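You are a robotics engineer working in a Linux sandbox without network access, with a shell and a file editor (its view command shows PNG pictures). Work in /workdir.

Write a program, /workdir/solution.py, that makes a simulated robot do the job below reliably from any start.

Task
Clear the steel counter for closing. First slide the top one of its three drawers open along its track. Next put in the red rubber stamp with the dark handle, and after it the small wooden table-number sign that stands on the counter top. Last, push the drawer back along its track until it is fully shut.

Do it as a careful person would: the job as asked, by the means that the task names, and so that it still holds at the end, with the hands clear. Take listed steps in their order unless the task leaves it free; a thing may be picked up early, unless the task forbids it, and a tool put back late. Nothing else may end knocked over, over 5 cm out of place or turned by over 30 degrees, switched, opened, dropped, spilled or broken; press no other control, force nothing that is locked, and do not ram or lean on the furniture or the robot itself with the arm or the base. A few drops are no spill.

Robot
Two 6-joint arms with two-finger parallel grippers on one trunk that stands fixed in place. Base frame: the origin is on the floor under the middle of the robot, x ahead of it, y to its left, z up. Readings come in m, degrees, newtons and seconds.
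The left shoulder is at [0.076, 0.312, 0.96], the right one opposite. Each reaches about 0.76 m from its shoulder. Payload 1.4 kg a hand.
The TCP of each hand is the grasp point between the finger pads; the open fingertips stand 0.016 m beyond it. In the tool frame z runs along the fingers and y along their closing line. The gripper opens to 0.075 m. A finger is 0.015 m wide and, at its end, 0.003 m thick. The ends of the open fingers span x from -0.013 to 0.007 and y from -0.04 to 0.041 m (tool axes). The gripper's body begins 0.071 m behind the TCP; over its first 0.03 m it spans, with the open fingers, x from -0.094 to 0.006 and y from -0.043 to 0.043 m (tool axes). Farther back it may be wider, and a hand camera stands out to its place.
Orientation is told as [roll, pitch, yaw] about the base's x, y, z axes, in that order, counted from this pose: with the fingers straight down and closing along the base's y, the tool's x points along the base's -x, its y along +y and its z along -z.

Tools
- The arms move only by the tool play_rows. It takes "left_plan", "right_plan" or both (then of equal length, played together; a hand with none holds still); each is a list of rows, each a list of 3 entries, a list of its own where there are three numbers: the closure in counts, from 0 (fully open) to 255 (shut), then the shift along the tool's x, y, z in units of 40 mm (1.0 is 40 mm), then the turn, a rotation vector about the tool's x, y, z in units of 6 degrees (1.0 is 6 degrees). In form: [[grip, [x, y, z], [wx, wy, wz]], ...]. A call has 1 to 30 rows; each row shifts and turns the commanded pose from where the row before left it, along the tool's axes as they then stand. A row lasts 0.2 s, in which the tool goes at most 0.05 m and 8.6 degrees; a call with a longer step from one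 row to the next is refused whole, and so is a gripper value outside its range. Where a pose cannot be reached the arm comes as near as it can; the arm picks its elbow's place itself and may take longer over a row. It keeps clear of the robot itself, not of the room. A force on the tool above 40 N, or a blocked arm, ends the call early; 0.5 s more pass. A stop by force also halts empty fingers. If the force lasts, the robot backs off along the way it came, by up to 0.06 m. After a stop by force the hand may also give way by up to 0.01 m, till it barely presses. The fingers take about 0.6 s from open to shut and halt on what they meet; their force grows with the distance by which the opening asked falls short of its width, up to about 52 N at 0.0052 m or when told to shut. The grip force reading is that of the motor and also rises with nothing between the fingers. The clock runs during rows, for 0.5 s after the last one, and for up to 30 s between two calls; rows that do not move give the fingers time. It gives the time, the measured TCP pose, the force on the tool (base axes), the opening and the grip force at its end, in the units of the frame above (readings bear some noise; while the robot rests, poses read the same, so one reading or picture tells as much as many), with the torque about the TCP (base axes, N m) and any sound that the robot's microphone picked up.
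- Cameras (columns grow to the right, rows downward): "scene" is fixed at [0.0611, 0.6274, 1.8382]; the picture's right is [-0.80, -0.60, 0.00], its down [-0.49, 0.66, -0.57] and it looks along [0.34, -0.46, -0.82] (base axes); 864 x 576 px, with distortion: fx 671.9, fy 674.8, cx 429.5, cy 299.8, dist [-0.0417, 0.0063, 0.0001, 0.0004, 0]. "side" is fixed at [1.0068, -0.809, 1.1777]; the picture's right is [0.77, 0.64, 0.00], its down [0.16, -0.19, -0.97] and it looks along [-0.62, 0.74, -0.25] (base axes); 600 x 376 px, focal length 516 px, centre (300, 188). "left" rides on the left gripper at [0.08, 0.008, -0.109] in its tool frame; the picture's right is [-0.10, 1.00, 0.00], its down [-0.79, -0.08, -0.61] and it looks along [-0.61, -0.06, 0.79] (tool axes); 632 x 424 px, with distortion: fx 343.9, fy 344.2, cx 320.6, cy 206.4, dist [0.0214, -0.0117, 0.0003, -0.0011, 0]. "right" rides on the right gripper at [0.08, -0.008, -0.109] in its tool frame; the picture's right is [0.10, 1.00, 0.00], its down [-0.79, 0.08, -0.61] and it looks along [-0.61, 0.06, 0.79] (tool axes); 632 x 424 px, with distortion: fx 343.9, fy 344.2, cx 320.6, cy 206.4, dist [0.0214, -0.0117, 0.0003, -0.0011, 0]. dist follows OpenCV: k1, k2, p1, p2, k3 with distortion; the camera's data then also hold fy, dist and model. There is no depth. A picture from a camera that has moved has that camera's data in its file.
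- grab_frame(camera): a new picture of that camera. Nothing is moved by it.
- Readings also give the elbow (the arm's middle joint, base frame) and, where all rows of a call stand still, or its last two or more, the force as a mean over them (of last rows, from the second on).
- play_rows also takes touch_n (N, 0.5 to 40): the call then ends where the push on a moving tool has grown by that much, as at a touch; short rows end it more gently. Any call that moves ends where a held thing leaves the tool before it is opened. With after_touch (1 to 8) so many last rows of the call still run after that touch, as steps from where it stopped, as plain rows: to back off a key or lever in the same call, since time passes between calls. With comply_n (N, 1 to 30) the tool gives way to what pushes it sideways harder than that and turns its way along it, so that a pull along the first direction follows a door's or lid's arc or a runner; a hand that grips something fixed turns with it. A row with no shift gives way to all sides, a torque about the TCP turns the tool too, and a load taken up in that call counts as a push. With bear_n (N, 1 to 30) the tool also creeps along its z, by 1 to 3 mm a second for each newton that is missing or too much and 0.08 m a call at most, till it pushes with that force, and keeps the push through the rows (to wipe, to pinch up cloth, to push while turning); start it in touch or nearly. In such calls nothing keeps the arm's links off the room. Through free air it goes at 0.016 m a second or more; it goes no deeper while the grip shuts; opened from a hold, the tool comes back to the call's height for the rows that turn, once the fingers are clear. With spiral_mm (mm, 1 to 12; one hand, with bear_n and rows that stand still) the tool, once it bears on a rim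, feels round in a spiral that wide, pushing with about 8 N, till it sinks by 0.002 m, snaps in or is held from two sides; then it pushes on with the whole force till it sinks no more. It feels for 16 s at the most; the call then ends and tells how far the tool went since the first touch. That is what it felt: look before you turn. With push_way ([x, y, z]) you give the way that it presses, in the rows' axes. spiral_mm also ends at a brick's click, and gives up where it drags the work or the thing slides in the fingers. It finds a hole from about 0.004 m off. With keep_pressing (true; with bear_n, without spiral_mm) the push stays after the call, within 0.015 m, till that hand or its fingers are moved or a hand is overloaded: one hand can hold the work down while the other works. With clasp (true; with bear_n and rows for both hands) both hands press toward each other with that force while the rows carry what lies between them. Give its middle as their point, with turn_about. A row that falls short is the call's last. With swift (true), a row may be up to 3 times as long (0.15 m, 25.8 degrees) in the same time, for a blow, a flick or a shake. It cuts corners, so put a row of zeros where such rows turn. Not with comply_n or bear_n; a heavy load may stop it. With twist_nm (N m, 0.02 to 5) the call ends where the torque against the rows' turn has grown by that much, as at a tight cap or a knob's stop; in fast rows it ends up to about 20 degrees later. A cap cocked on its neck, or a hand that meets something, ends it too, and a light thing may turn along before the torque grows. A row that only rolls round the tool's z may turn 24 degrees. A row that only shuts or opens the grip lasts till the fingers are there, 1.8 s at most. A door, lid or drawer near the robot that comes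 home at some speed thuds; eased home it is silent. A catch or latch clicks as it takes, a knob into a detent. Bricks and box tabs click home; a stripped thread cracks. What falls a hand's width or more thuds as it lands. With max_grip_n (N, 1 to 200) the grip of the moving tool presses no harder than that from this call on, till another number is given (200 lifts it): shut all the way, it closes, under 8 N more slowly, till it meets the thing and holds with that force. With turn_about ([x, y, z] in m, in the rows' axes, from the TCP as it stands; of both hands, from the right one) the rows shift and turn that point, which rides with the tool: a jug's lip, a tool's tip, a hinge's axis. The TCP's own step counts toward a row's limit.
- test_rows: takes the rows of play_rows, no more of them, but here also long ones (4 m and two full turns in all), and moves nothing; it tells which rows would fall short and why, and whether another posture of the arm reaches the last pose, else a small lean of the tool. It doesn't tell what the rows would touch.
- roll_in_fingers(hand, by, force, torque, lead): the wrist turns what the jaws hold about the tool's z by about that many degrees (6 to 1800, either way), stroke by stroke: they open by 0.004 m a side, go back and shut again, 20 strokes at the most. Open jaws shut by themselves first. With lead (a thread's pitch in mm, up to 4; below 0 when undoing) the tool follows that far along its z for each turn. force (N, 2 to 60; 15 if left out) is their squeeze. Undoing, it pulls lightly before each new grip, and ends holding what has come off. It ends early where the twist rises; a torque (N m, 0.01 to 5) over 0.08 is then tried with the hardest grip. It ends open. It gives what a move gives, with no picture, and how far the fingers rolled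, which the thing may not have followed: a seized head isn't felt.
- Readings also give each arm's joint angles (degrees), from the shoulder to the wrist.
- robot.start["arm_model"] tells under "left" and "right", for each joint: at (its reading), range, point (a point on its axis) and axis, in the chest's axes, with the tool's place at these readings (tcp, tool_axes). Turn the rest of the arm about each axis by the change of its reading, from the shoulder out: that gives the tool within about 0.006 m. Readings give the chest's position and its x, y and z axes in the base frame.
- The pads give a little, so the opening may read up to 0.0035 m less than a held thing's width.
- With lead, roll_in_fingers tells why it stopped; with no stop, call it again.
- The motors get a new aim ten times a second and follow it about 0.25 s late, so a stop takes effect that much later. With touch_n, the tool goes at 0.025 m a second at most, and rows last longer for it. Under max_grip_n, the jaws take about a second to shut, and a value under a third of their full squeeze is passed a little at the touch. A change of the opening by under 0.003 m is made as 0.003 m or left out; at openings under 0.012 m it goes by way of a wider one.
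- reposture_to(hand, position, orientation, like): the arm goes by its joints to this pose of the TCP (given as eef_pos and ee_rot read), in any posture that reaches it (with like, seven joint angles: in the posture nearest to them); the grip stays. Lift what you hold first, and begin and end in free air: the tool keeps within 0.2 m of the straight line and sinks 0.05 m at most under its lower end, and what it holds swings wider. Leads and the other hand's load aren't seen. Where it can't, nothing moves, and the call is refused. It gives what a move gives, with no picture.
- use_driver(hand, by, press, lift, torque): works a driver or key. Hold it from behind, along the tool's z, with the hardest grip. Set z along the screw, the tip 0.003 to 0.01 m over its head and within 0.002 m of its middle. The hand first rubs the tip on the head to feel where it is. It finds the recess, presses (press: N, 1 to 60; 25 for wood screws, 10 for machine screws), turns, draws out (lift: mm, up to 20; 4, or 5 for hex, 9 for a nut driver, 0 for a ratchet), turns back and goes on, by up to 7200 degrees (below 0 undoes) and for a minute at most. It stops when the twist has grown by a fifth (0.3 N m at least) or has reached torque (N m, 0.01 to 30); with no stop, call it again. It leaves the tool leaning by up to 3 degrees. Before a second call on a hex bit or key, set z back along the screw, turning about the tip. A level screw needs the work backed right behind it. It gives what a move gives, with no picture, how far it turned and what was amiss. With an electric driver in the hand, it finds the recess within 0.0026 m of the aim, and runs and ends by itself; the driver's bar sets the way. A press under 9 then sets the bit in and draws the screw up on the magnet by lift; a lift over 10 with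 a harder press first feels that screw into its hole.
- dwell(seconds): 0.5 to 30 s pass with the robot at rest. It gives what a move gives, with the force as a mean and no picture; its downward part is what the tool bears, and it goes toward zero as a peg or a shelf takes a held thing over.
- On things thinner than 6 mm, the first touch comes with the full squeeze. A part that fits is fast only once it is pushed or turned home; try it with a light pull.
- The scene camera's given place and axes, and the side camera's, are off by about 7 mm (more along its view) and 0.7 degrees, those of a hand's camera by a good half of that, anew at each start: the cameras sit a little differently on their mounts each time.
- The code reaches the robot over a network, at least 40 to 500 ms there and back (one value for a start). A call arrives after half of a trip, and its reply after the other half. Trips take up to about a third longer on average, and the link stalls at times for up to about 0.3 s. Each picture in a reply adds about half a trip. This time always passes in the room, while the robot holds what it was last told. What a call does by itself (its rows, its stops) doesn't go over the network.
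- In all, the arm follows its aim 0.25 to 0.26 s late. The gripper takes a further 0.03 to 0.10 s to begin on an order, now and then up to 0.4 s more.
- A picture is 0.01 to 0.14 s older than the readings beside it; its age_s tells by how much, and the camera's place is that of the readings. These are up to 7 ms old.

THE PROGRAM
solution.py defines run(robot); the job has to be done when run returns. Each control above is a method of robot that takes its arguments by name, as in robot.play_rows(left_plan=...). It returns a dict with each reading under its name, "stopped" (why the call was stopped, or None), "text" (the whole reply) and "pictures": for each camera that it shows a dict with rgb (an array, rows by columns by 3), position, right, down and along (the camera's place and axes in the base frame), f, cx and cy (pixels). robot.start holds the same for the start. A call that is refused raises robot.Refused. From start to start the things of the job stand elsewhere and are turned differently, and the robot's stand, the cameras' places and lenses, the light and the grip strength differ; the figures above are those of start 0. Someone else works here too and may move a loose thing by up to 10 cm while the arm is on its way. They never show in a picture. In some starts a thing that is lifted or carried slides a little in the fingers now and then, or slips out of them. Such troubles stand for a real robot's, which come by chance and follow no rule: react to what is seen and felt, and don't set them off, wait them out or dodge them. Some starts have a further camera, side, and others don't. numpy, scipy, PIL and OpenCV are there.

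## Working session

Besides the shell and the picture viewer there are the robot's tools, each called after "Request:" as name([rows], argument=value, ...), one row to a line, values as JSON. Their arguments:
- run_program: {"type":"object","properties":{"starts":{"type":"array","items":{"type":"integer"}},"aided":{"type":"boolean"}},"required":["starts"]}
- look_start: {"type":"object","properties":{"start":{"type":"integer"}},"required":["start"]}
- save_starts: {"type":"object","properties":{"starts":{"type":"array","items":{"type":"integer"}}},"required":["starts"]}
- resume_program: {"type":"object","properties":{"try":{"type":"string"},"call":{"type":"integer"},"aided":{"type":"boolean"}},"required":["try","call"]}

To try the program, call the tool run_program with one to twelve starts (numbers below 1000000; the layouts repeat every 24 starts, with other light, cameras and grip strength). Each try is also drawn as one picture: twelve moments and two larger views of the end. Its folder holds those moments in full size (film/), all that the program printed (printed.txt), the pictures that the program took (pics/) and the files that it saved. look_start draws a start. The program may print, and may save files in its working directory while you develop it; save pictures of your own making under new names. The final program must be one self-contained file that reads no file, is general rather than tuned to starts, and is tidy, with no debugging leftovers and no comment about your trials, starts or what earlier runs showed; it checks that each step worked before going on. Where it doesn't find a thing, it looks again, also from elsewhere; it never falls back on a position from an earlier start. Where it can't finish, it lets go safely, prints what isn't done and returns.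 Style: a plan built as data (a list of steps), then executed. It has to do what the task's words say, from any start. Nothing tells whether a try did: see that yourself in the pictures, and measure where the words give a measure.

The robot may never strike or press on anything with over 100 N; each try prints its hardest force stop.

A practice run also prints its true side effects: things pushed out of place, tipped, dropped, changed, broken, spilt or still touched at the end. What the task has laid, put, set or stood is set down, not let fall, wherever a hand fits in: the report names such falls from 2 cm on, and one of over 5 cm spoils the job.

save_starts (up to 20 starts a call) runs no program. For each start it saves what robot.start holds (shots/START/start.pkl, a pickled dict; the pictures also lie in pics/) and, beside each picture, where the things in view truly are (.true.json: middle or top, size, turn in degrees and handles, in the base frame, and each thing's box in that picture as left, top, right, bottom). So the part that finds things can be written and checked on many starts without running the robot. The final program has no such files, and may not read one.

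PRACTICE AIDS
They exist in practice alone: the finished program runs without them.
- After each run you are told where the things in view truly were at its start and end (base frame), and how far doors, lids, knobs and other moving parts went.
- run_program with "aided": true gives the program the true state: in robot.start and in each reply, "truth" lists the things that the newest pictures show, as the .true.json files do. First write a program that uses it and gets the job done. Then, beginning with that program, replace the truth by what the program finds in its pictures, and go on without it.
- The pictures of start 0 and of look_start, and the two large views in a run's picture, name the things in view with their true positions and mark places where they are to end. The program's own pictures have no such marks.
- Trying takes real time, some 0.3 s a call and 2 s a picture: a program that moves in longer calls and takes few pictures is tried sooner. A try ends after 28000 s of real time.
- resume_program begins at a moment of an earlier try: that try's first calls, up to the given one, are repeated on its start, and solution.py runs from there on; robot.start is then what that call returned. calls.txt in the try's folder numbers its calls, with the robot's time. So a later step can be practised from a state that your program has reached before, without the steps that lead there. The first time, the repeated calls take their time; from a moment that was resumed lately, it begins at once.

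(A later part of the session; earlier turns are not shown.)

```bash
cd /workdir && cat src/c_arm.py src/d_counter.py
```

```text
# ---------------------------------------------------------------- arm kinematics and paths

FULL_OPENING = 0.075
MARGIN = np.radians(4)  # the least room that a planned pose leaves to a joint's end


def beads(a, b, radius, count):
    return np.c_[np.linspace(a, b, count), np.full(count, radius)]


PLATE = Box([-0.09, -0.45, 0.79], [0.161, 0.45, 0.85])
TRUNK = [PLATE, Box([-0.09, -0.09, 0], [0.09, 0.09, 0.8]), Box([-0.09, -0.04, 0.8], [0.0, 0.04, 1.8]),
         Box([-1, -1, 0], [-0.15, 1, 2])]  # the last one is the unseen room behind the robot
UPPER_ARM = np.vstack([beads([0, 0, 0.03], [0, 0, 0.21], 0.042, 5), [[0, 0, 0.264, 0.055]]])
FOREARM = np.vstack([beads([0, 0, 0.06], [0.2, 0, 0.06], 0.036, 6), [[0.245, 0, 0.06, 0.042]]])
WRIST = np.array([[0.04, 0, 0.04, 0.03], [0.074, 0, 0.045, 0.036], [0.074, 0, 0.07, 0.036]])
PALM = np.vstack([
    beads([-0.044, 0, -0.17], [-0.044, 0, -0.115], 0.032, 3),
    np.c_[grid([-0.078, -0.044, -0.01], [-0.03, 0, 0.03], [-0.083]), np.full(9, 0.02)],
    beads([0.0, 0, -0.14], [0.06, 0, -0.128], 0.012, 4), [[0.088, 0, -0.12, 0.024]]])
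FINGER = np.array([  # y counts from the pad
    [0.002, 0.001, 0.012, 0.005], [-0.007, 0.001, 0.012, 0.005], [0.001, 0.002, 0.0, 0.006],
    [-0.011, 0.002, 0.0, 0.006], [0.0, 0.004, -0.015, 0.007], [-0.02, 0.004, -0.015, 0.007],
    [-0.002, 0.007, -0.033, 0.01], [-0.03, 0.007, -0.033, 0.01], [-0.004, 0.011, -0.058, 0.014],
    [-0.03, 0.011, -0.058, 0.014], [-0.055, 0.011, -0.058, 0.014], [-0.085, 0.013, -0.066, 0.014]])


def hand_spheres(opening):
    finger = FINGER + [0, opening / 2, 0, 0]
    return np.vstack([PALM, finger, finger * [1, -1, 1, 1]])


class Kinematics:
    """Closed-form kinematics of one arm: a yaw, three pitches, a side swing and a roll.

    An error is [six joint offsets, a shift]; the offsets leave the grasp point true at HOME.
    """

    AHEAD = np.array([[0.0, 0, 1], [0, 1, 0], [-1, 0, 0]])
    HOME = np.radians([0, 27, 3, 60, 0, 0])
    EXACT = np.zeros(9)

    def __init__(self, model, chest):
        joints = [0, 1, 3, 4, 5, 6]
        point, axis = np.array(model["point"])[joints], np.array(model["axis"])[joints]
        centre = point[4] + axis[4] * ((point[5] - point[4]) @ axis[4])
        self.base = np.r_[point[0, :2], point[1, 2]] + chest
        self.offset = norm((point[1] - point[0])[:2])
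        self.upper, self.fore = norm(point[2] - point[1]), norm(point[3] - point[2])
        self.wrist = norm(centre - point[3])
        self.grasp = np.array(model["tool_axes"]) @ (model["tcp"] - centre)
        turn = np.arccos(unit(point[2] - point[1]) @ unit(point[3] - point[2]))
        self.square = turn - np.radians(model["at"][3] - 90)  # the elbow's turn where it reads 90
        self.limits = np.radians(np.array(model["range"])[joints] - [[0], [0], [90], [0], [90], [0]])
        self.limits[0] = np.radians([-140, 140])
        self.limits[2, 0] = np.radians(12) - self.square  # clear of the stretched elbow
        self.error = self.EXACT

    def chain(self, q, base):
        upper = pose(rot(2, q[..., 0]), base) @ pose(rot(1, q[..., 1]), [self.offset, 0, 0])
        fore = upper @ pose(rot(1, q[..., 2]), [0, 0, self.upper])
        wrist = fore @ pose(rot(1, q[..., 3]), rot(1, self.square) @ UP * self.fore)
        hand = wrist @ pose(rot(2, q[..., 4]) @ rot(0, q[..., 5]) @ self.AHEAD, [self.wrist, 0, 0])
        return upper, fore, wrist, hand @ pose(p=self.grasp)

    def foot(self, error):
        true, read = (self.chain(self.HOME + e[..., :6], self.base)[3] for e in (error, self.EXACT))
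        return self.base + (read - true)[..., :3, 3] + error[..., 6:9]

    def links(self, q, error=None):
        """Frames of the upper arm, forearm, wrist and tool at the motors' angles."""
        error = self.error if error is None else error
        return self.chain(q + error[..., :6], self.foot(error))

    def tool(self, q, error=None):
        return self.links(q, error)[3]

    def solve(self, T, error=None):
        """The motors' angles for tool poses."""
        error = self.error if error is None else error
        w = place_of(T, -self.grasp) - self.foot(error)
        yaw = np.arctan2(w[..., 1], w[..., 0])
        M = rot(2, -yaw) @ T[..., :3, :3] @ self.AHEAD.T
        pitch = np.arctan2(-M[..., 2, 0], M[..., 0, 0])
        out = norm(w[..., :2]) - self.offset - self.wrist * np.cos(pitch)
        rise = w[..., 2] + self.wrist * np.sin(pitch)
        a, b, c = self.upper, self.fore, np.hypot(out, rise)
        shoulder = np.arctan2(out, rise) - np.arccos(np.clip((a * a + c * c - b * b) / (2 * a * c), -1, 1))
        elbow = np.arccos(np.clip((c * c - a * a - b * b) / (2 * a * b), -1, 1)) - self.square
        swing, roll = np.arcsin(np.clip(M[..., 1, 0], -1, 1)), np.arctan2(-M[..., 1, 2], M[..., 1, 1])
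        return np.stack([yaw, shoulder, elbow, pitch - shoulder - elbow, swing, roll], -1) - error[:6]

    def room(self, q):
        """The least angle that is left to a joint's end."""
        return np.minimum(q - self.limits[:, 0], self.limits[:, 1] - q).min(-1)

    def spheres(self, q, in_hand):
        parts = [UPPER_ARM, FOREARM, WRIST, in_hand]
        centres = np.concatenate([apply(T, s[:, :3]) for T, s in zip(self.links(q), parts)], -2)
        return centres, np.concatenate([s[:, 3] for s in parts])

    def clearance(self, q, in_hand, obstacles):
        """The least distance of the arm from obstacles, the trunk, its own foot and its own yaw axis."""
        centres, radii = self.spheres(q, in_hand)
        gaps = [gap_to(obstacles + TRUNK, centres, radii)]
        outer = len(UPPER_ARM) + len(FOREARM)
        for k in range(4):
            apart = norm(centres[..., outer:, :] - centres[..., k:k + 1, :])
            gaps.append((apart - radii[outer:]).min(-1) - radii[k])
        gaps.append((norm(centres[..., outer:, :] - self.base + 0.06 * UP) - radii[outer:]).min(-1) - 0.06)
        gaps.append(dot(centres[..., outer + 1, :] - self.base, rot(2, q[..., 0])[..., 0]) - 0.06)
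        return np.min(gaps, 0)

    def route(self, start, goal, in_hand, obstacles):
        """Tool poses along a free way between two postures, or None."""
        ends = np.array([start, goal])
        end_gaps = self.clearance(ends, in_hand, obstacles)

        def leg(a, b):
            return np.linspace(a, b, 2 + int(np.abs(b - a).max() / 0.035))

        def is_free(q, wanted):
            from_ends = np.abs(q[:, None] - ends).max(-1)
            needed = np.minimum(wanted, (end_gaps - 0.003 + 0.06 * from_ends).min(-1))
            return self.clearance(q, in_hand, obstacles) >= needed

        def ways_out(T):
            """Postures with the tool drawn back and raised from a pose."""
            far = RNG.random((50, 1))
            back, up = far * RNG.uniform(0, [0.15, 0.3], (50, 2)).T[..., None]
            return self.solve(shifted(T, up * UP - back * T[:3, 2] + far * RNG.normal(size=(50, 3)) * 0.03))

        for wanted, spread in ((0.035, 0.25), (0.025, 0.45), (0.012, 0.7), (0.006, 0.5)):
            nodes = start + RNG.choice([0, 0.3, 0.7, 1], (240, 1)) * (goal - start)
            nodes = nodes + RNG.normal(size=nodes.shape) * RNG.random((240, 1)) * spread * [1, 1, 1, 1.5, 1, 1]
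            nodes = np.vstack([nodes, *map(ways_out, self.tool(ends))])
            nodes = np.clip(nodes, self.limits[:, 0] + MARGIN, self.limits[:, 1] - MARGIN)
            nodes = np.vstack([ends, nodes[is_free(nodes, wanted)]])
            cost = norm((nodes[:, None] - nodes) * [1, 1, 1, 0.6, 0.5, 0.3]) + 0.05
            passed = set()
            for _ in range(600):
                total, after = dijkstra(cost, indices=1, return_predecessors=True)
                if np.isinf(total[0]):
                    break
                chain = [0]
                while chain[-1] != 1:
                    chain.append(after[chain[-1]])
                for a, b in zip(chain, chain[1:]):
                    if (a, b) not in passed and not is_free(leg(nodes[a], nodes[b]), wanted).all():
                        cost[a, b] = cost[b, a] = np.inf
                        break
                    passed.add((a, b))
                else:
                    return self.tool(np.vstack([leg(nodes[a], nodes[b]) for a, b in zip(chain, chain[1:])]))
        return None


def between(A, B, shares):
    """Poses on the straight way from A to B."""
    shares = np.asarray(shares, float)[:, None]
    R = A[:3, :3] @ rotm(shares * rotv(A[:3, :3].T @ B[:3, :3]))
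    return pose(R, A[:3, 3] + shares * (B[:3, 3] - A[:3, 3]))


def paced(poses, step):
    """One pose a row along a chain of poses, starting and ending gently."""
    poses = np.array(poses)
    moves = inverse(poses[:-1]) @ poses[1:]
    rows = np.maximum(norm(moves[:, :3, 3]) / step, norm(rotv(moves[:, :3, :3])) / min(0.12, 5 * step))
    marks = np.r_[0, np.cumsum(rows + 1e-6)]
    count = int(marks[-1] + 2.2)
    speeds = np.minimum(1, 0.4 * np.minimum(np.arange(1, count + 1), np.arange(count, 0, -1)))
    at = np.interp(np.cumsum(speeds) / speeds.sum() * marks[-1], marks, np.arange(len(poses)))
    index = np.minimum(at.astype(int), len(poses) - 2)
    return np.array([between(poses[k], poses[k + 1], [s - k])[0] for k, s in zip(index, at)])


# ---------------------------------------------------------------- the counter
# Its frame: on the floor under the middle of the shut top handle, with u along the front, to the
# right of one who faces it, and v into the counter. The drawer's frame slides out with the drawer.

TOP, UNDERSIDE = 0.88, 0.849
END, EDGE, FRONT, BACK, LENGTH = -0.2355, 0.0165, 0.031, 0.715, 1.6
HALF_FRONT, PANEL, PANEL_TOP = 0.222, 0.016, 0.846
BAR_Z, BAR_HALF, BAR_WIDTH = 0.795, 0.08, 0.011
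FLOOR, RIM, HALF_INSIDE, HALF_OUTSIDE, INSIDE_V, TRAVEL = 0.713, 0.827, 0.187, 0.1985, (0.0625, 0.61), 0.46
GAPS_Z, DOORS_U, LOWER_BARS_Z = (0.687, 0.456), (0.225, 0.535, 0.844), (0.635, 0.405)
OUTWARD = np.array([0.0, -1.0, 0.0])


def drawer_frame(counter, slid):
    return counter @ pose(p=np.multiply.outer(slid, OUTWARD))


def counter_boxes(counter):
    return [Box([END, EDGE, UNDERSIDE], [LENGTH, BACK, TOP], counter),
            Box([-HALF_FRONT, FRONT, 0], [LENGTH, BACK, FLOOR - 0.02], counter),
            Box([-HALF_FRONT, FRONT, 0], [-HALF_OUTSIDE, BACK, TOP], counter),
            Box([HALF_OUTSIDE, FRONT, 0], [LENGTH, BACK, TOP], counter)]


def drawer_boxes(drawer):
    return [Box([-HALF_FRONT, FRONT, GAPS_Z[0]], [HALF_FRONT, FRONT + PANEL, PANEL_TOP], drawer),
            Box([-HALF_OUTSIDE, FRONT, 0.7], [HALF_OUTSIDE, INSIDE_V[0], RIM], drawer),
            Box([-HALF_OUTSIDE, FRONT, 0.7], [-HALF_INSIDE, INSIDE_V[1], RIM], drawer),
            Box([HALF_INSIDE, FRONT, 0.7], [HALF_OUTSIDE, INSIDE_V[1], RIM], drawer),
            Box([-HALF_INSIDE, FRONT, 0.69], [HALF_INSIDE, INSIDE_V[1], FLOOR], drawer)]


def handle_box(drawer):
    return Box([-0.088, -0.006, BAR_Z - 0.006], [0.088, FRONT, BAR_Z + 0.006], drawer)


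def other_handles(counter):
    return [Box([-0.09, -0.006, 0.3], [0.09, FRONT, 0.642], counter),
            Box([0.32, -0.006, 0.77], [LENGTH, FRONT, 0.81], counter)]


def free_travel(counter, gap):
    """How far the drawer can come out and still keep a gap to the robot's trunk."""
    slid = np.arange(0, TRAVEL, 0.002)
    front = np.linspace([-HALF_FRONT, FRONT, 0.82], [HALF_FRONT, FRONT, 0.82], 16)
    near = gap_to([PLATE], apply(drawer_frame(counter, slid), [*front, BAR_Z * UP])) < gap
    return slid[np.argmax(near)] if near.any() else TRAVEL


@dataclass
class Edge:
    """A straight feature: an edge, a gap or a rod, seen only from the side that it faces."""
    start: tuple
    end: tuple
    half_width: float = 0.0
    faces: tuple = None
    slides: bool = False


def counter_edges(slid):
    def bar(z, slides):
        ends = [(side * BAR_HALF, 0.01, z) for side in (-1, 1)]
        rods = [((0.01 - BAR_HALF, 0, z), (BAR_HALF - 0.01, 0, z))] + [(e, (e[0], FRONT, z)) for e in ends]
        return [Edge(a, b, BAR_WIDTH / 2, None if slides and is_open else OUTWARD, slides) for a, b in rods]

    is_open = slid > 0.03
    edges = [Edge((END, v, TOP), (0.9, v, TOP)) for v in (EDGE, BACK)]
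    edges += [Edge((END, EDGE, TOP), (END, BACK, TOP)),
              Edge((END, EDGE, UNDERSIDE), (0.9, EDGE, UNDERSIDE), faces=OUTWARD),
              Edge((-HALF_FRONT, FRONT, 0.2), (-HALF_FRONT, FRONT, GAPS_Z[0]), faces=OUTWARD)]
    edges += [Edge((-HALF_FRONT, FRONT, z), (HALF_FRONT, FRONT, z), 0.0015, OUTWARD) for z in GAPS_Z]
    edges += [Edge((u, FRONT, 0.2), (u, FRONT, 0.84), 0.0015, OUTWARD) for u in DOORS_U]
    edges += bar(BAR_Z, True) + [edge for z in LOWER_BARS_Z for edge in bar(z, False)]
    if is_open:
        edges += [Edge((-HALF_FRONT, v, z), (HALF_FRONT, v, z), faces=faces, slides=True) for v, z, faces in (
            (FRONT, PANEL_TOP, None), (FRONT + PANEL, PANEL_TOP, UP), (FRONT, GAPS_Z[0] + 0.0015, OUTWARD))]
        for s in (-1, 1):
            edges += [Edge((s * HALF_FRONT, FRONT, 0.69), (s * HALF_FRONT, FRONT, PANEL_TOP), 0, OUTWARD, True),
                      Edge((s * HALF_OUTSIDE, INSIDE_V[0], RIM), (s * HALF_OUTSIDE, slid, RIM), 0, UP, True)]
    return edges
```

```bash
cd /workdir && cat src/e_lines.py src/h_hand.py
```

```text
# ---------------------------------------------------------------- fitting known edges

def sample_edges(view, frame, slid, edges, solids, border):
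    """Points on the edges that a camera can see, as rows of [point, direction, half width, slides, weight]."""
    eye, rows = place_of(inverse(frame), view.eye), []
    for edge in edges:
        points = line_points(edge.start, edge.end, 0.002)
        out = points + edge.slides * slid * OUTWARD
        pixels, depth = view.project(apply(frame, out))
        shown = (depth > 0.03) & (np.abs(pixels - view.centre) < view.centre + border).all(1)
        if edge.faces is not None:
            shown &= unit(eye - out) @ edge.faces > 0.2
        shown &= unscreened(eye, out, solids, 0.002)
        run = np.cumsum(np.r_[0, norm(np.diff(pixels, axis=0))] * shown) // 8
        points = points[shown & np.r_[False, np.diff(run) > 0]]
        rest = [*unit(np.subtract(edge.end, edge.start)), edge.half_width, edge.slides, 1 / (1 + len(points) / 4)]
        rows.append(np.c_[points, np.tile(rest, (len(points), 1))])
    return np.vstack(rows)


def fit_edges(view, frames, edges, solids, mean, cov):
    """Updates a Gaussian estimate by the edges in a picture; also tells how well they match, and how many.

    frames(x) gives the edges' frame and how far the sliding ones are out.
    """
    def placed(x, dots):
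        frame, slid = frames(x)
        points = dots[:, :3] + np.multiply.outer(slid, dots[:, 7:8] * OUTWARD)
        return apply(frame, points), turned(frame, dots[:, 3:6])

    def evidence(x, dots, blur):
        points, directions = placed(x, dots)
        aside = dots[:, 6:7] * unit(np.cross(points - view.eye, directions)) * np.resize([1, -1], len(dots))[:, None]
        return view.lines_at(points + aside, directions, blur).mean(-1)

    def sensitivity(x, dots):
        pixels = view.project(placed(x + np.vstack([0 * x, 1e-3 * root.T]), dots)[0])[0]
        return pixels[0], (pixels[1:] - pixels[0]) / 1e-3

    root = np.linalg.cholesky(cov + 1e-12 * np.eye(len(cov)))
    dots = sample_edges(view, *frames(mean), edges, solids, 30)
    if len(dots) < 25:
        return mean, cov, 0.0, 0.0
    modes, spread, _ = np.linalg.svd(sensitivity(mean, dots)[1].reshape(len(mean), -1), full_matrices=False)
    modes, spread = modes[:, :7].T, spread[:7] / np.sqrt(len(dots))
    pool = RNG.normal(size=(2400 if spread[0] > 6 else 400, len(spread))) * 1.2
    for blur in (6, 2.5, 1):
        if blur == 1 or blur < 1.2 * spread[0]:
            pool, _ = climb(lambda z: evidence(mean + z @ modes @ root.T, dots, blur) - 0.002 * dot(z, z),
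                            pool, np.minimum(1.5 * blur / spread, 0.7), rounds=7)
    z = pool[0] @ modes
    dots = sample_edges(view, *frames(mean + root @ z), edges, solids, 0)
    dots = dots[view.shows(placed(mean + root @ z, dots)[0])]
    if len(dots) < 20:
        return mean, cov, 0.0, 0.0
    for reach in (4, 3, 2.5):
        points, directions = placed(mean + root @ z, dots)
        pixels, change = sensitivity(mean + root @ z, dots)
        found, across, good = view.snap(points, directions, dots[:, 6], reach)
        miss, J = dot(found - pixels, across), dot(change, across)
        noise = np.hypot(0.5, (0.0006 + 0.1 * dots[:, 6]) * view.focal[0] / norm(points - view.eye))
        support = good * dots[:, 8] / (1 + (miss / (0.4 * reach)) ** 2) ** 2
        weight = support / noise ** 2
        information = J * weight @ J.T + np.eye(len(z))
        z = z + np.linalg.solve(information, J * weight @ miss - z)
    quality = evidence(mean + root @ z, dots, 1) - 0.001 * max(0, z @ z - 16)
    return mean + root @ z, root @ np.linalg.solve(information, root.T), quality, support.sum() / 3


def finger_edges(name, opening):
    """Edges of a hand that show in its own camera, in the tool's frame."""
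    outline = [(0.0065, 0.0025, 0.016), (0.008, 0.0075, -0.016), (0.009, 0.0235, -0.0565)]
    lines = np.array([*zip(outline, outline[1:]), ((-0.0077, 0, 0.0108), (-0.0436, 0, -0.0412)),
                      ((0.0075, 0, 0.0065), (0.009, 0.0016, -0.0505))]) + [0, opening / 2, 0]
    rack = np.array([[0.0096, opening / 2 - 0.008, -0.0657], [0.0096, opening / 2 - 0.032, -0.0657]])
    return [Edge(*line) for line in (*lines, *lines * [1, -1, 1], rack * [1, 1 if name == "left" else -1, 1])]


def hide_own_hand(view, tool, opening):
    finger = np.array([[0.008, 0, 0.017], [0.008, 0.004, 0.017], [-0.006, 0, 0.017], [0.01, 0.025, -0.056],
                       [0.01, 0.025, -0.08], [0.01, 0, -0.08], [-0.075, 0, -0.08]]) + [0, opening / 2, 0]
    for part in (finger, finger * [1, -1, 1], grid([-0.09, 0.011], [-0.06, 0.06], [-0.063, -0.1])):
        view.hide_hull(apply(tool, part), 4)


def fit_mount(view, tool, name, opening):
    """Where a hand's camera truly sits in the tool's frame, judged by its fingers, and how surely."""
    def frames(x):
        return nudge(x, view.eye) @ tool, np.zeros(x.shape[:-1])
    x, _, quality, _ = fit_edges(view, frames, finger_edges(name, opening), [], np.zeros(6), np.eye(6) * 0.0035 ** 2)
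    return inverse(frames(x)[0]) @ view.pose, quality


class Belief:
    """One Gaussian estimate of the counter's place, the drawer's travel and the errors of arms and cameras."""

    SLID = 3
    ERRORS = {"left": slice(4, 16), "right": slice(16, 28), "scene": slice(28, 34), "side": slice(34, 40)}
    OFFSETS = np.radians([0.5, 0.4, 0.4, 2.8, 2.4, 2.6])
    PLAY = np.repeat([0.0025, 0.006], 3)  # shift of a hand and turn of its camera; both change with posture
    MOUNT = np.repeat([0.005, 0.008], 3)
    GOOD = 0.19  # the least quality of a fit that is believed
    CALIBRATED = np.radians(0.8)
    ENOUGH_EDGES = 3.5  # fewer edges than this can't calibrate an arm, for they may be mistaken for others

    def __init__(self, place):
        self.mean = np.r_[place, np.zeros(37)]
        hand = np.r_[self.OFFSETS, self.PLAY]
        self.cov = np.diag(np.r_[0.025, 0.025, 0.04, 0.0005, hand, hand, self.MOUNT, self.MOUNT] ** 2)

    @property
    def counter(self):
        return level_pose(self.mean)

    @property
    def slid(self):
        return self.mean[self.SLID]

    @property
    def drawer(self):
        return drawer_frame(self.counter, self.slid)

    def doubt(self, name):
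        """The spread of the least known joint offset of an arm."""
        return np.sqrt(np.diag(self.cov)[self.ERRORS[name]][:6].max())

    def set_slid(self, slid, spread):
        self.mean[self.SLID] = slid
        self.cov[self.SLID] = self.cov[:, self.SLID] = 0
        self.cov[self.SLID, self.SLID] = spread ** 2

    def forget_play(self, name, share):
        play = np.r_[self.ERRORS[name]][6:]
        self.mean[play] *= 1 - share
        self.cov[play] *= 1 - share
        self.cov[:, play] *= 1 - share
        self.cov[play, play] += self.PLAY ** 2 * (1 - (1 - share) ** 2)

    def update(self, name, view, camera):
        """Learns from a picture; camera(errors) gives the true pose of its camera. Tells the fit's quality."""
        def frames(x):
            return view.pose @ inverse(camera(x[..., self.ERRORS[name]])) @ level_pose(x), x[..., self.SLID]
        solids = counter_boxes(np.eye(4)) + drawer_boxes(drawer_frame(np.eye(4), self.slid))
        mean, cov, quality, count = fit_edges(view, frames, counter_edges(self.slid), solids, self.mean, self.cov)
        view.count = count
        if name in ("left", "right") and count < self.ENOUGH_EDGES and self.doubt(name) > self.CALIBRATED:
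            quality = 0.0
        if quality > self.GOOD:
            self.mean, self.cov = mean, cov
        view.pose = camera(self.mean[self.ERRORS[name]])
        return quality


def counter_candidates(views):
    """Places [x, y, yaw] within the robot's reach where the shut counter would match the pictures."""
    edges = [e for e in counter_edges(0) if norm(np.subtract(e.end, e.start)) > 0.1]
    lines = [line_points(e.start, e.end, 0.07 if e.faces is not None else 0.04) for e in edges]
    points = np.vstack(lines)
    owners = [e for e, line in zip(edges, lines) for _ in line]
    directions = unit([np.subtract(e.end, e.start) for e in owners])
    on_front = np.array([e.faces is not None for e in owners])
    brink = line_points([END, EDGE, TOP], [0.7, EDGE, TOP], 0.05)

    def score(x, blur):
        frame, total = level_pose(x), 0
        for view in views:
            facing = place_of(inverse(frame), view.eye)[:, 1:2] < -0.1
            found = view.lines_at(apply(frame, points), turned(frame, directions), blur) - View.UNSEEN
            beyond, within = (view.grain_at(apply(frame, brink + out * OUTWARD)) for out in (0.018, -0.018))
            total = total + (found * (facing | ~on_front)).mean(1) + 0.12 * (beyond * ~facing - within).mean(1)
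        return total

    places = grid(np.arange(0.3, 0.8, 0.022), np.arange(-0.5, 0.5, 0.022), np.radians(np.arange(-135, 136, 3.5)))
    places = places[place_of(inverse(level_pose(places)), np.zeros(3))[:, 1] < 0.15]  # the robot isn't behind it
    rough = distinct(places, in_parts(lambda x: score(x, 7), places), [0.05, 0.05, 0.1], 30)
    fine = [climb(lambda x: score(x, 3), start, [0.015, 0.015, 0.03], rounds=6, keep=6) for start in rough]
    return distinct(np.array([f[0][0] for f in fine]), np.array([f[1][0] for f in fine]), [0.04, 0.04, 0.08], 5)


# ---------------------------------------------------------------- driving a hand

EYE = np.array([0.08, 0.0, -0.109])  # about where a hand's camera sits in the tool's frame
GAZE = unit([-0.36, 0.0, 0.93])  # its line of sight just over the fingertips


class Setback(Exception):
    """A step didn't work out."""


class Hand:
    """One arm. Its poses are true ones, that is, corrected by the estimated error of its readings."""

    def __init__(self, robot, name):
        self.robot, self.name = robot, name
        self.arm = Kinematics(robot.start["arm_model"][name], robot.start["chest position"])
        self.read(robot.start)
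        self.told = self.reading  # the commanded pose, in the robot's own terms
        self.grip = 0
        self.load = np.zeros((0, 4))  # spheres of what it holds, in the tool's frame
        self.way_out = None  # in close quarters: the opening with which it can back out
        self.parked = np.radians([70 if name == "left" else -70, 0, 0, 88, 0, 0])
        self.mounts = []
        self.last_look = self.posture

    def read(self, reply):
        turn = Rotation.from_euler("xyz", reply[self.name + "_ee_rot"], degrees=True).as_matrix()
        self.reading = pose(turn @ np.diag([-1, 1, -1]), reply[self.name + "_eef_pos"])
        self.posture = self.arm.solve(self.reading, Kinematics.EXACT)
        self.opening, self.heard = reply[self.name + "_opening"], str(reply.get("heard", ""))

    @property
    def now(self):
        return self.arm.tool(self.posture)

    @property
    def aim(self):
        return self.arm.tool(self.arm.solve(self.told, Kinematics.EXACT))

    @property
    def lag(self):
        return self.aim[:3, 3] - self.now[:3, 3]

    def shape(self):
        return np.vstack([hand_spheres(self.opening), self.load])

    def spheres(self):
        return self.arm.spheres(self.posture, self.shape())

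    def bounds(self):
        centres, radii = self.spheres()
        return Box((centres - radii[:, None]).min(0), (centres + radii[:, None]).max(0))

    def camera(self, view):
        """Masks the hand in its camera's picture; gives the camera's true pose as a function of the errors."""
        if len(self.mounts) < 5 and self.opening > 0.04:
            self.mounts.append(fit_mount(view, self.reading, self.name, self.opening))
            view.line_maps.clear()
        mount, posture = max(self.mounts, key=lambda m: m[1])[0], self.posture
        hide_own_hand(view, view.pose @ inverse(mount), self.opening)
        return lambda e: self.arm.tool(posture, e[..., :9]) @ mount @ pose(rotm(e[..., 9:]))

    def play(self, poses, **options):
        """Plays one row for each pose; tells why it ended early, or None."""
        poses = self.arm.tool(self.arm.solve(np.array(poses)), Kinematics.EXACT)
        for first in range(0, len(poses), 30):
            chain = np.array([self.told, *poses[first:first + 30]])
            rows = [[self.grip, (m[:3, 3] / 0.04).tolist(), (np.degrees(rotv(m[:3, :3])) / 6).tolist()]
                    for m in inverse(chain[:-1]) @ chain[1:]]
            reply = self.robot.play_rows(**{self.name + "_plan": rows}, **options)
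            self.read(reply)
            self.told = chain[-1]
            if reply["stopped"] or "out of reach" in reply["text"]:
                self.told = self.reading
                return reply["stopped"] or "out of reach"
        return None

    def set_grip(self, opening, **options):
        self.grip = round(255 * (1 - opening / FULL_OPENING))
        self.play([self.aim], **options)

    def line(self, goal, step=0.02, **options):
        """Goes straight to a pose, keeping the offset by which the soft arm trails its aim."""
        aim = pose(self.aim[:3, :3] @ self.now[:3, :3].T @ goal[:3, :3], goal[:3, 3] + self.lag)
        return self.play(paced([self.aim, aim], step), **options)

    def settle(self, goal, within=0.002):
        for _ in range(3):
            why = norm(goal[:3, 3] - self.now[:3, 3]) > within and self.line(goal, 0.01)
            if why:
                return why
        return None

    def reach(self, goal):
        """Goes straight into close quarters, from where it will have to withdraw."""
        self.way_out = self.opening
        why = self.line(goal, 0.01) or self.settle(goal)
        if why:
            raise Setback(f"the {self.name} hand was stopped: {why}")

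    def touch_down(self, height):
        """Sinks to about a height, and on from there till what it holds bears on something."""
        why = self.line(shifted(self.now, (height - self.now[2, 3]) * UP), 0.005)
        for _ in range(5):
            before = self.now[2, 3]
            why = why or self.line(shifted(self.now, -0.005 * UP), 0.005)
            if before - self.now[2, 3] < 0.0015:
                break
        return why

    def ease(self):
        """Stops pushing or pulling."""
        self.play(paced([self.aim, shifted(self.aim, -self.lag)], 0.008))

    def withdraw(self):
        """Lets go and backs straight out of close quarters."""
        opening, self.way_out = self.way_out, None
        if opening:
            self.set_grip(opening)
            self.line(backed(self.now, 0.055), 0.01)

    def travel(self, goal, obstacles, opening=None, may_stop=False):
        """Goes to a pose through free air, and sets the jaws there."""
        way = self.arm.route(self.posture, self.arm.solve(goal), self.shape(), obstacles)
        if way is None:
            raise Setback(f"the {self.name} arm finds no free way")
        why = self.play(paced([self.aim, *way[1:]], 0.018 if len(self.load) else 0.03))
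        if why and not may_stop:
            raise Setback(f"the {self.name} arm stopped on its way: {why}")
        if opening and abs(opening - self.opening) > 0.003:
            self.set_grip(opening)
        return why
```

```bash
cd /workdir && cat src/f_things.py src/g_contents.py src/j_room.py
```

```text
# ---------------------------------------------------------------- the things
# A thing's frame: in the middle of its sole, with x along its long side and z up.

def block(x, y, low, high):
    return grid([-x / 2, x / 2], [-y / 2, y / 2], [low, high])


def lathed(sides, *rings):
    angles = np.arange(sides) * 2 * np.pi / sides
    return np.array([[r * np.cos(a), r * np.sin(a), z] for r, z in rings for a in angles])


class Shape:
    """A thing made of convex parts, each red or not."""

    def __init__(self, *parts):
        self.vertices = np.vstack([np.zeros(3), *(vertices for vertices, _ in parts)])
        self.middle = (self.vertices.min(0) + self.vertices.max(0)) / 2
        self.corners = [(vertices.min(0), vertices.max(0)) for vertices, _ in parts]
        self.is_red = np.array([red for _, red in parts])
        self.planes, rows = [], []
        for part, (vertices, _) in enumerate(parts):
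            hull = ConvexHull(vertices)
            self.planes.append(np.unique(hull.equations.round(5), axis=0).T)
            for a, others in enumerate(hull.neighbors):
                for b in others[others > a]:
                    normals = hull.equations[[a, b], :3]
                    ends = vertices[np.intersect1d(hull.simplices[a], hull.simplices[b])]
                    if normals[0] @ normals[1] < 0.999:
                        points = line_points(*ends, 0.007)
                        run = unit(np.cross(*normals)) * norm(ends[1] - ends[0]) / len(points)
                        rows += [np.r_[point, run, normals.ravel(), part] for point in points]
        self.points, self.runs, *self.normals, part = np.split(np.array(rows), [3, 6, 9, 12], 1)
        self.part = part[:, 0].astype(int)
        self.skin = np.vstack([self.vertices[:17], self.points[::5]])

    def outline(self, eyes):
        """The edge points on the outline from each eye: eye's index, point's index, sense of rotation."""
        first, second = (eyes @ n.T > dot(n, self.points) for n in self.normals)
        which, index = np.nonzero(first != second)
        free = np.ones(len(which), bool)
        for part, planes in enumerate(self.planes):
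            start, end = (eyes @ planes[:3] + planes[3])[which], (self.points @ planes[:3] + planes[3])[index]
            at = start / (start - end + 1e-9)
            enter, leave = np.where(start > end, at, 0).max(1), np.where(start < end, at, np.inf).min(1)
            is_backdrop = (enter > 1) & (self.is_red[self.part[index]] != self.is_red[part])
            free &= (self.part[index] == part) | (enter > leave) | is_backdrop
        return which[free], index[free], np.where(first[which, index], 1.0, -1.0)[free]

    def match(self, view, poses, blur, screens=()):
        """How well its outline lies on the picture at each pose, from 0 to 1; blur is in metres."""
        which, index, sense = self.outline(place_of(inverse(poses), view.eye))
        R = poses[which, :3, :3]
        points = np.einsum("nij,nj->ni", R, self.points[index]) + poses[which, :3, 3]
        pixels, depth = view.project(points)
        run = view.project(points + np.einsum("nij,nj->ni", R, self.runs[index]))[0] - pixels
        along = unit(run) * sense[:, None]
        inward = along[:, ::-1] * [1, -1]
        row, col, seen = view.cells(pixels)
        red, light = (m[row, col] for m in view.slope_map(blur * view.focal[0] / max(np.median(depth), 0.05)))
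        redder, step = dot(red, inward), np.abs(dot(light, inward)) - np.abs(dot(light, along))
        dark = np.maximum(0.75 * step - 0.25 * dot(light, inward), -redder) - 0.5 * np.maximum(redder, 0)
        evidence = np.where(self.is_red[self.part[index]], 0.65 * redder + 0.35 * step, 0.8 * dark)
        seen &= (depth > 0.02) & unscreened(view.eye, points, screens, -0.0015)
        evidence, length = np.where(seen, evidence, 0.15), norm(run) * np.where(seen, 1, 0.35)
        return np.bincount(which, evidence * length, len(poses)) / (np.bincount(which, length, len(poses)) + 1e-9)

    def resting(self, R):
        """The pose in which it rests on a level through the origin, its middle above that."""
        return pose(R, -(R @ self.middle) * [1, 1, 0] - (self.vertices @ R[2]).min() * UP)

    def fit(self, view, poses, seeds, steps, spreads, screens):
        """The best of the poses(x), held toward x = 0 by the spreads, and its match."""
        cloud = apply(poses(seeds[:30]), self.skin)
        screens = [solid for solid in screens if not unscreened(view.eye, cloud, [solid]).all()]
        for blur in (0.004, 0.002, 0.0008):
            def score(x):
                return self.match(view, poses(x), blur, screens) - 0.004 * dot(x / spreads, x / spreads)
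            seeds, value = climb(score, seeds, np.array(steps) * blur, rounds=5, keep=10)
        return poses(seeds[:1])[0], value[0]


def red_patches(view, z, is_possible):
    """For each reddish patch of the picture that may be a thing on a level, points on that level."""
    smooth = cv2.GaussianBlur(view.red, (0, 0), 1.2)
    size = int(0.09 * view.focal[0] / max(view.eye[2] - z, 0.15)) | 1
    excess = cv2.morphologyEx(smooth, cv2.MORPH_TOPHAT, np.ones((size, size), np.uint8))
    floor = np.maximum(0.12, 0.4 * cv2.dilate(excess, np.ones((size // 2, size // 2), np.uint8)))
    rows, cols = np.nonzero((excess > floor) & ~view.hidden)
    if not len(rows):
        return []
    points = view.on_level(np.c_[cols, rows], z + RNG.uniform(0.005, 0.04, len(rows)))
    possible = is_possible(points)
    mask = np.zeros(excess.shape, np.uint8)
    mask[rows[possible], cols[possible]] = 1
    labels = cv2.connectedComponents(mask)[1][rows, cols]
    area = (norm(points - view.eye) / view.focal[0]) ** 2 * possible
    weight = np.bincount(labels, area * np.minimum(excess[rows, cols], 0.6))
    return [points[labels == k] for k in np.argsort(-weight)[:5] if weight[k] > 2e-5]


def search(view, shape, rests, z, patches, screens):
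    """The best pose of a thing on a level at each patch, with its match."""
    found = []
    for patch in patches:
        for rest in rests:
            def poses(x):
                return level_pose(x, z + x[:, 3]) @ rest
            near = patch[RNG.integers(len(patch), size=400), :2] + RNG.normal(size=(400, 2)) * 0.008
            seeds = np.c_[near, RNG.uniform(0, 2 * np.pi, 400), np.zeros(400)]
            found.append(shape.fit(view, poses, seeds, [2, 2, 80, 0.7], [np.inf, np.inf, np.inf, 0.003], screens))
    return found


@dataclass
class Hold:
    """Where the jaws can take a thing, along which of its axes, and how far askew."""
    point: tuple
    axes: tuple
    width: float
    leeway: float
    merit: float = 1.0  # the best grade that it can get

    def opening(self, spare):
        return min(FULL_OPENING, self.width + spare)


@dataclass(eq=False)
class Thing:
    """A loose thing; its pose and the level that it rests on are known once it has been seen."""
    name: str
    shape: Shape
    holds: list
    lying: list  # the turns [about x, about y], in degrees, in which it lies when tipped over
    pose: np.ndarray = None
    level: float = None
    last_level: float = None
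    may_lie: bool = False
    lost_at: np.ndarray = np.inf  # where a picture from near by last failed to show it

    @property
    def centre(self):
        return place_of(self.pose, self.shape.middle)

    def rests(self):
        turns = np.radians([(0, 0), *self.lying * self.may_lie])
        return [self.shape.resting(rot(0, x) @ rot(1, y)) for x, y in turns]

    def solids(self):
        return [Box(low, high, self.pose) for low, high in self.shape.corners]


def make_stamp():
    shape = Shape((block(0.047, 0.027, 0.0035, 0.021), True),
                  (lathed(6, (0.0075, 0.021), (0.007, 0.044)), False),
                  (lathed(10, (0.007, 0.044), (0.0153, 0.058), (0.0112, 0.072)), False))
    holds = [Hold((0, 0, 0.058), (1, 1, 0), 0.03, 0.35), Hold((0, 0, 0.012), (0, 1, 0), 0.027, 0.35, 0.45),
             Hold((0, 0, 0.012), (1, 0, 0), 0.047, 0.3, 0.4)]
    return Thing("stamp", shape, holds, [(88, 0), (0, 90), (0, 102)])


def make_sign():
    shape = Shape((block(0.0635, 0.05, 0, 0.007), True), (block(0.059, 0.0125, 0.007, 0.083), True))
    holds = [Hold((0, 0, 0.062), (0, 1, 0), 0.0125, 0.6), Hold((0, 0, 0.056), (1, 0, 0), 0.059, 0.25, 0.45),
             Hold((0, 0, 0.035), (1, 0, 0), 0.059, 0.25, 0.35)]
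    return Thing("sign", shape, holds, [(104, 0), (0, 91.7)])
# ---------------------------------------------------------------- what lies in the drawer

CELL = 0.0025
PLAN_U, PLAN_V = np.arange(-HALF_INSIDE, HALF_INSIDE, CELL), np.arange(*INSIDE_V, CELL)
ROLL_TOP, ROLL_RADIUS, PEN_TOP = 0.775, 0.028, 0.723


def disc(radius):
    return cv2.getStructuringElement(cv2.MORPH_ELLIPSE, (2 * round(radius / CELL) + 1,) * 2)


def tinted(plan):
    """By how much small patches of a plan stand out."""
    return cv2.morphologyEx(plan, cv2.MORPH_TOPHAT, disc(0.015))


class Heap:
    """A solid that covers some cells of the drawer's floor plan up to one height."""

    def __init__(self, taken, top, drawer):
        self.into, self.top = inverse(drawer @ pose(p=[PLAN_U[0], PLAN_V[0], 0])), top
        outside, inside = (cv2.distanceTransform(np.uint8(m), cv2.DIST_L2, 5) for m in (~taken, taken))
        self.aside = np.minimum(outside - inside, 400) * CELL

    def distance(self, points):
        local = apply(self.into, points)
        cells = np.rint(local[..., :2] / CELL).astype(int)
        near = np.clip(cells, 0, np.array(self.aside.shape) - 1)
        beyond = norm(cells - near) * CELL
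        aside, above = self.aside[near[..., 0], near[..., 1]], local[..., 2] - self.top
        aside = np.where(beyond > 0, np.maximum(aside, 0) + beyond, aside)
        return np.hypot(np.maximum(aside, 0), np.maximum(above, 0)) + np.minimum(np.maximum(aside, above), 0)


class Contents:
    """The drawer's floor plan: till rolls, pens, and what no picture has shown yet."""

    def __init__(self):
        self.cores, self.blue, self.floor_seen = np.zeros((3, len(PLAN_U), len(PLAN_V)), bool)
        self.top_seen = (np.abs(PLAN_U) > HALF_INSIDE - 0.024)[:, None] | (PLAN_V < PLAN_V[0] + 0.024)  # no room for a core

    @staticmethod
    def level(view, image, z, drawer, screens):
        """An image as it falls on a level of the drawer, and where that level is seen."""
        points = apply(drawer, grid(PLAN_U, PLAN_V, [z]))
        seen = view.shows(points) & (unit(view.eye - points)[:, 2] > 0.5) & unscreened(view.eye, points, screens)
        pixels = np.float32(view.project(points)[0]).reshape(len(PLAN_U), -1, 2)
        return cv2.remap(cv2.GaussianBlur(image, (0, 0), 0.8), pixels, None, cv2.INTER_LINEAR), \
            seen.reshape(len(PLAN_U), -1)

    def learn(self, view, drawer, screens):
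        """A roll shows as a dark core in an even disc, a pen by its blue ends."""
        light, seen = self.level(view, view.light, ROLL_TOP, drawer, screens)
        core, near, far = (np.array([np.roll(light, np.rint(spoke[:2] / CELL).astype(int), (0, 1))
                                     for spoke in lathed(16, (radius, 0))]) for radius in (0.003, 0.012, 0.02))
        dip = np.quantile(np.minimum(near, far) - core, 0.1, 0) - 2 * np.median(np.abs(far - near), 0)
        blue = self.level(view, view.blue, ROLL_TOP, drawer, screens)[0]
        seen = cv2.erode(np.uint8(seen), disc(0.016)) > 0
        self.cores |= (dip > 0.2) & (tinted(blue) < 0.2) & seen
        self.top_seen |= seen
        (blue, seen), (light, _) = (self.level(view, image, PEN_TOP - 0.003, drawer, screens)
                                    for image in (view.blue, view.light))
        ends = seen & (tinted(blue) > 0.22) & (tinted(-light) > 0.15)
        self.blue |= cv2.morphologyEx(np.uint8(ends), cv2.MORPH_OPEN, np.ones((3, 3), np.uint8)) > 0
        self.floor_seen |= seen

    def pens(self, drawer):
        between_ends = np.ones((round(0.08 / CELL) | 1, round(0.03 / CELL) | 1), np.uint8)
        padded = cv2.morphologyEx(np.pad(np.uint8(self.blue), 20), cv2.MORPH_CLOSE, between_ends)
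        return Heap(padded[20:-20, 20:-20] > 0, PEN_TOP, drawer)

    def heaps(self, drawer):
        rolls = cv2.dilate(np.uint8(self.cores | ~self.top_seen), disc(ROLL_RADIUS - CELL)) > 0
        return [Heap(rolls, ROLL_TOP, drawer), Heap(~self.floor_seen, PEN_TOP + 0.005, drawer), self.pens(drawer)]


# ---------------------------------------------------------------- the room as far as it is known

CLUTTER_TOP = TOP + 0.11  # how high other things may stand on the counter
SURE_MATCH = 0.37  # the least match of an outline that is believed


class Room:
    """What is known of the room, and the looking that keeps it up to date."""

    def __init__(self, robot):
        self.robot = robot
        self.hands = {name: Hand(robot, name) for name in ("left", "right")}
        self.fixed = [name for name in ("scene", "side") if name in robot.start["pictures"]]
        self.things = {thing.name: thing for thing in (make_sign(), make_stamp())}
        self.contents = Contents()
        self.belief = None
        self.transfer = None  # set while a hand holds a thing

    def other(self, hand):
        return next(other for other in self.hands.values() if other is not hand)

    def furniture(self):
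        return counter_boxes(self.belief.counter) + drawer_boxes(self.belief.drawer)

    def clutter(self):
        """The counter's top counts as taken, except round the things that are to be cleared from it."""
        counter = self.belief.counter
        places = [place_of(inverse(counter), t.centre) for t in self.things.values() if t.last_level == TOP]
        u, v, _ = np.max(places, 0) + 0.11 if places else (END, EDGE, 0)
        return [Box([u, EDGE, TOP], [LENGTH, BACK, CLUTTER_TOP], counter),
                Box([END, v, TOP], [LENGTH, BACK, CLUTTER_TOP], counter)]

    def standing(self, but=None):
        return [solid for t in self.things.values() if t.level and t is not but for solid in t.solids()]

    def solids(self, hand, but=None):
        """All that a hand has to keep clear of."""
        counter, drawer = self.belief.counter, self.belief.drawer
        return (self.furniture() + other_handles(counter) + [handle_box(drawer)] + self.clutter()
                + self.standing(but) + self.contents.heaps(drawer) + [self.other(hand).bounds()])

    def take_picture(self, name):
        """A view with the robot masked, and its camera's true pose as a function of the camera's errors."""
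        view = View(self.robot.grab_frame(camera=name)["pictures"][name])
        given = view.pose

        def fixed_camera(errors):
            return nudge(errors, given[:3, 3]) @ given

        camera = self.hands[name].camera(view) if name in self.hands else fixed_camera
        if self.belief:
            view.pose = camera(self.belief.mean[Belief.ERRORS[name]])
        for hand in self.hands.values():
            if hand.name != name:
                view.hide_spheres(*hand.spheres())
        return view, camera

    def look(self, name):
        """Takes a picture and corrects the estimates of the counter, the drawer and the arms by it."""
        if name in self.hands:
            hand = self.hands[name]
            self.belief.forget_play(name, min(1, norm(hand.posture - hand.last_look) / 1.5))
            hand.last_look = hand.posture
        view, camera = self.take_picture(name)
        view.quality = self.belief.update(name, view, camera)
        for hand in self.hands.values():
            hand.arm.error = self.belief.mean[Belief.ERRORS[hand.name]][:9]
        return view

    def survey(self, name):
        """Looks, and notes what the picture shows of the things and of the drawer's contents."""
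        view = self.look(name)
        view.things = [thing for thing in self.things.values() if self.spot(view, thing)]
        if view.quality > Belief.GOOD:
            self.contents.learn(view, self.belief.drawer, self.furniture() + self.standing())
        return view

    def ground(self, level):
        """The space in which things on a level may be."""
        if level == TOP:
            return Box([END, EDGE, TOP], [0.4, 0.55, TOP + 0.1], self.belief.counter)
        return Box([-HALF_INSIDE, INSIDE_V[0], FLOOR], [HALF_INSIDE, INSIDE_V[1], RIM], self.belief.drawer)

    def screens(self, thing, level):
        """What may hide a thing on a level."""
        return [solid for solid in self.furniture() + self.standing(but=thing) if solid.top > level + 0.002]

    def sightings(self, view, thing, level):
        """Poses of a thing on a level that a picture allows, each with its match."""
        ground, screens = self.ground(level), self.screens(thing, level)

        def is_possible(points):
            return (ground.distance(points) < 0.04) & unscreened(view.eye, points, self.furniture(), 0.003)

        patches = red_patches(view, level, is_possible)
        if thing.level == level and view.shows(apply(thing.pose, thing.shape.skin)).any():
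            patches.append(thing.centre[None])
        for T, match in search(view, thing.shape, thing.rests(), level, patches, screens):
            skin, centre = apply(T, thing.shape.skin), place_of(T, thing.shape.middle)
            expected = thing.level == level and norm(centre - thing.centre) < 0.025
            shown = skin[view.shows(skin) & unscreened(view.eye, skin, screens)]
            if len(shown) > (0.35 if expected else 0.6) * len(skin) and ground.distance(centre[None])[0] < 0.005:
                beyond = view.eye + 2 * (shown - view.eye)
                covers_other = unscreened(view.eye, beyond, self.standing(but=thing), -0.004).mean() < 0.4
                yield match + 0.07 * expected - 0.15 * covers_other - 0.04 * (T[2, 2] < 0.9), level, T

    def spot(self, view, thing):
        """Updates a thing's pose from a picture; tells whether it was seen."""
        levels = [thing.level] if thing.level else [TOP, FLOOR] if thing.may_lie else [TOP]
        found = [f for level in levels if view.eye[2] > level + 0.06 for f in self.sightings(view, thing, level)]
        match, level, T = max(found, key=lambda f: f[0], default=(0, None, None))
        if match > SURE_MATCH:
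            thing.pose, thing.level, thing.last_level = T, level, level
        return match > SURE_MATCH

    def look_at(self, hand, target, side, distance):
        """Surveys a place with a hand's camera from about one side; None where the hand can't get there."""
        solids = self.solids(hand)
        grade, T = plan_look(hand, target, unit(side), distance, solids)
        if grade <= 0:
            return None
        hand.travel(T, solids, FULL_OPENING)
        return self.survey(hand.name)

    def park(self, hand):
        """Takes a hand up and aside, out of the other's way and out of the fixed cameras' sight."""
        if np.abs(hand.posture - hand.parked).max() > 0.2:
            hand.travel(hand.arm.tool(hand.parked), self.solids(hand), FULL_OPENING)
```

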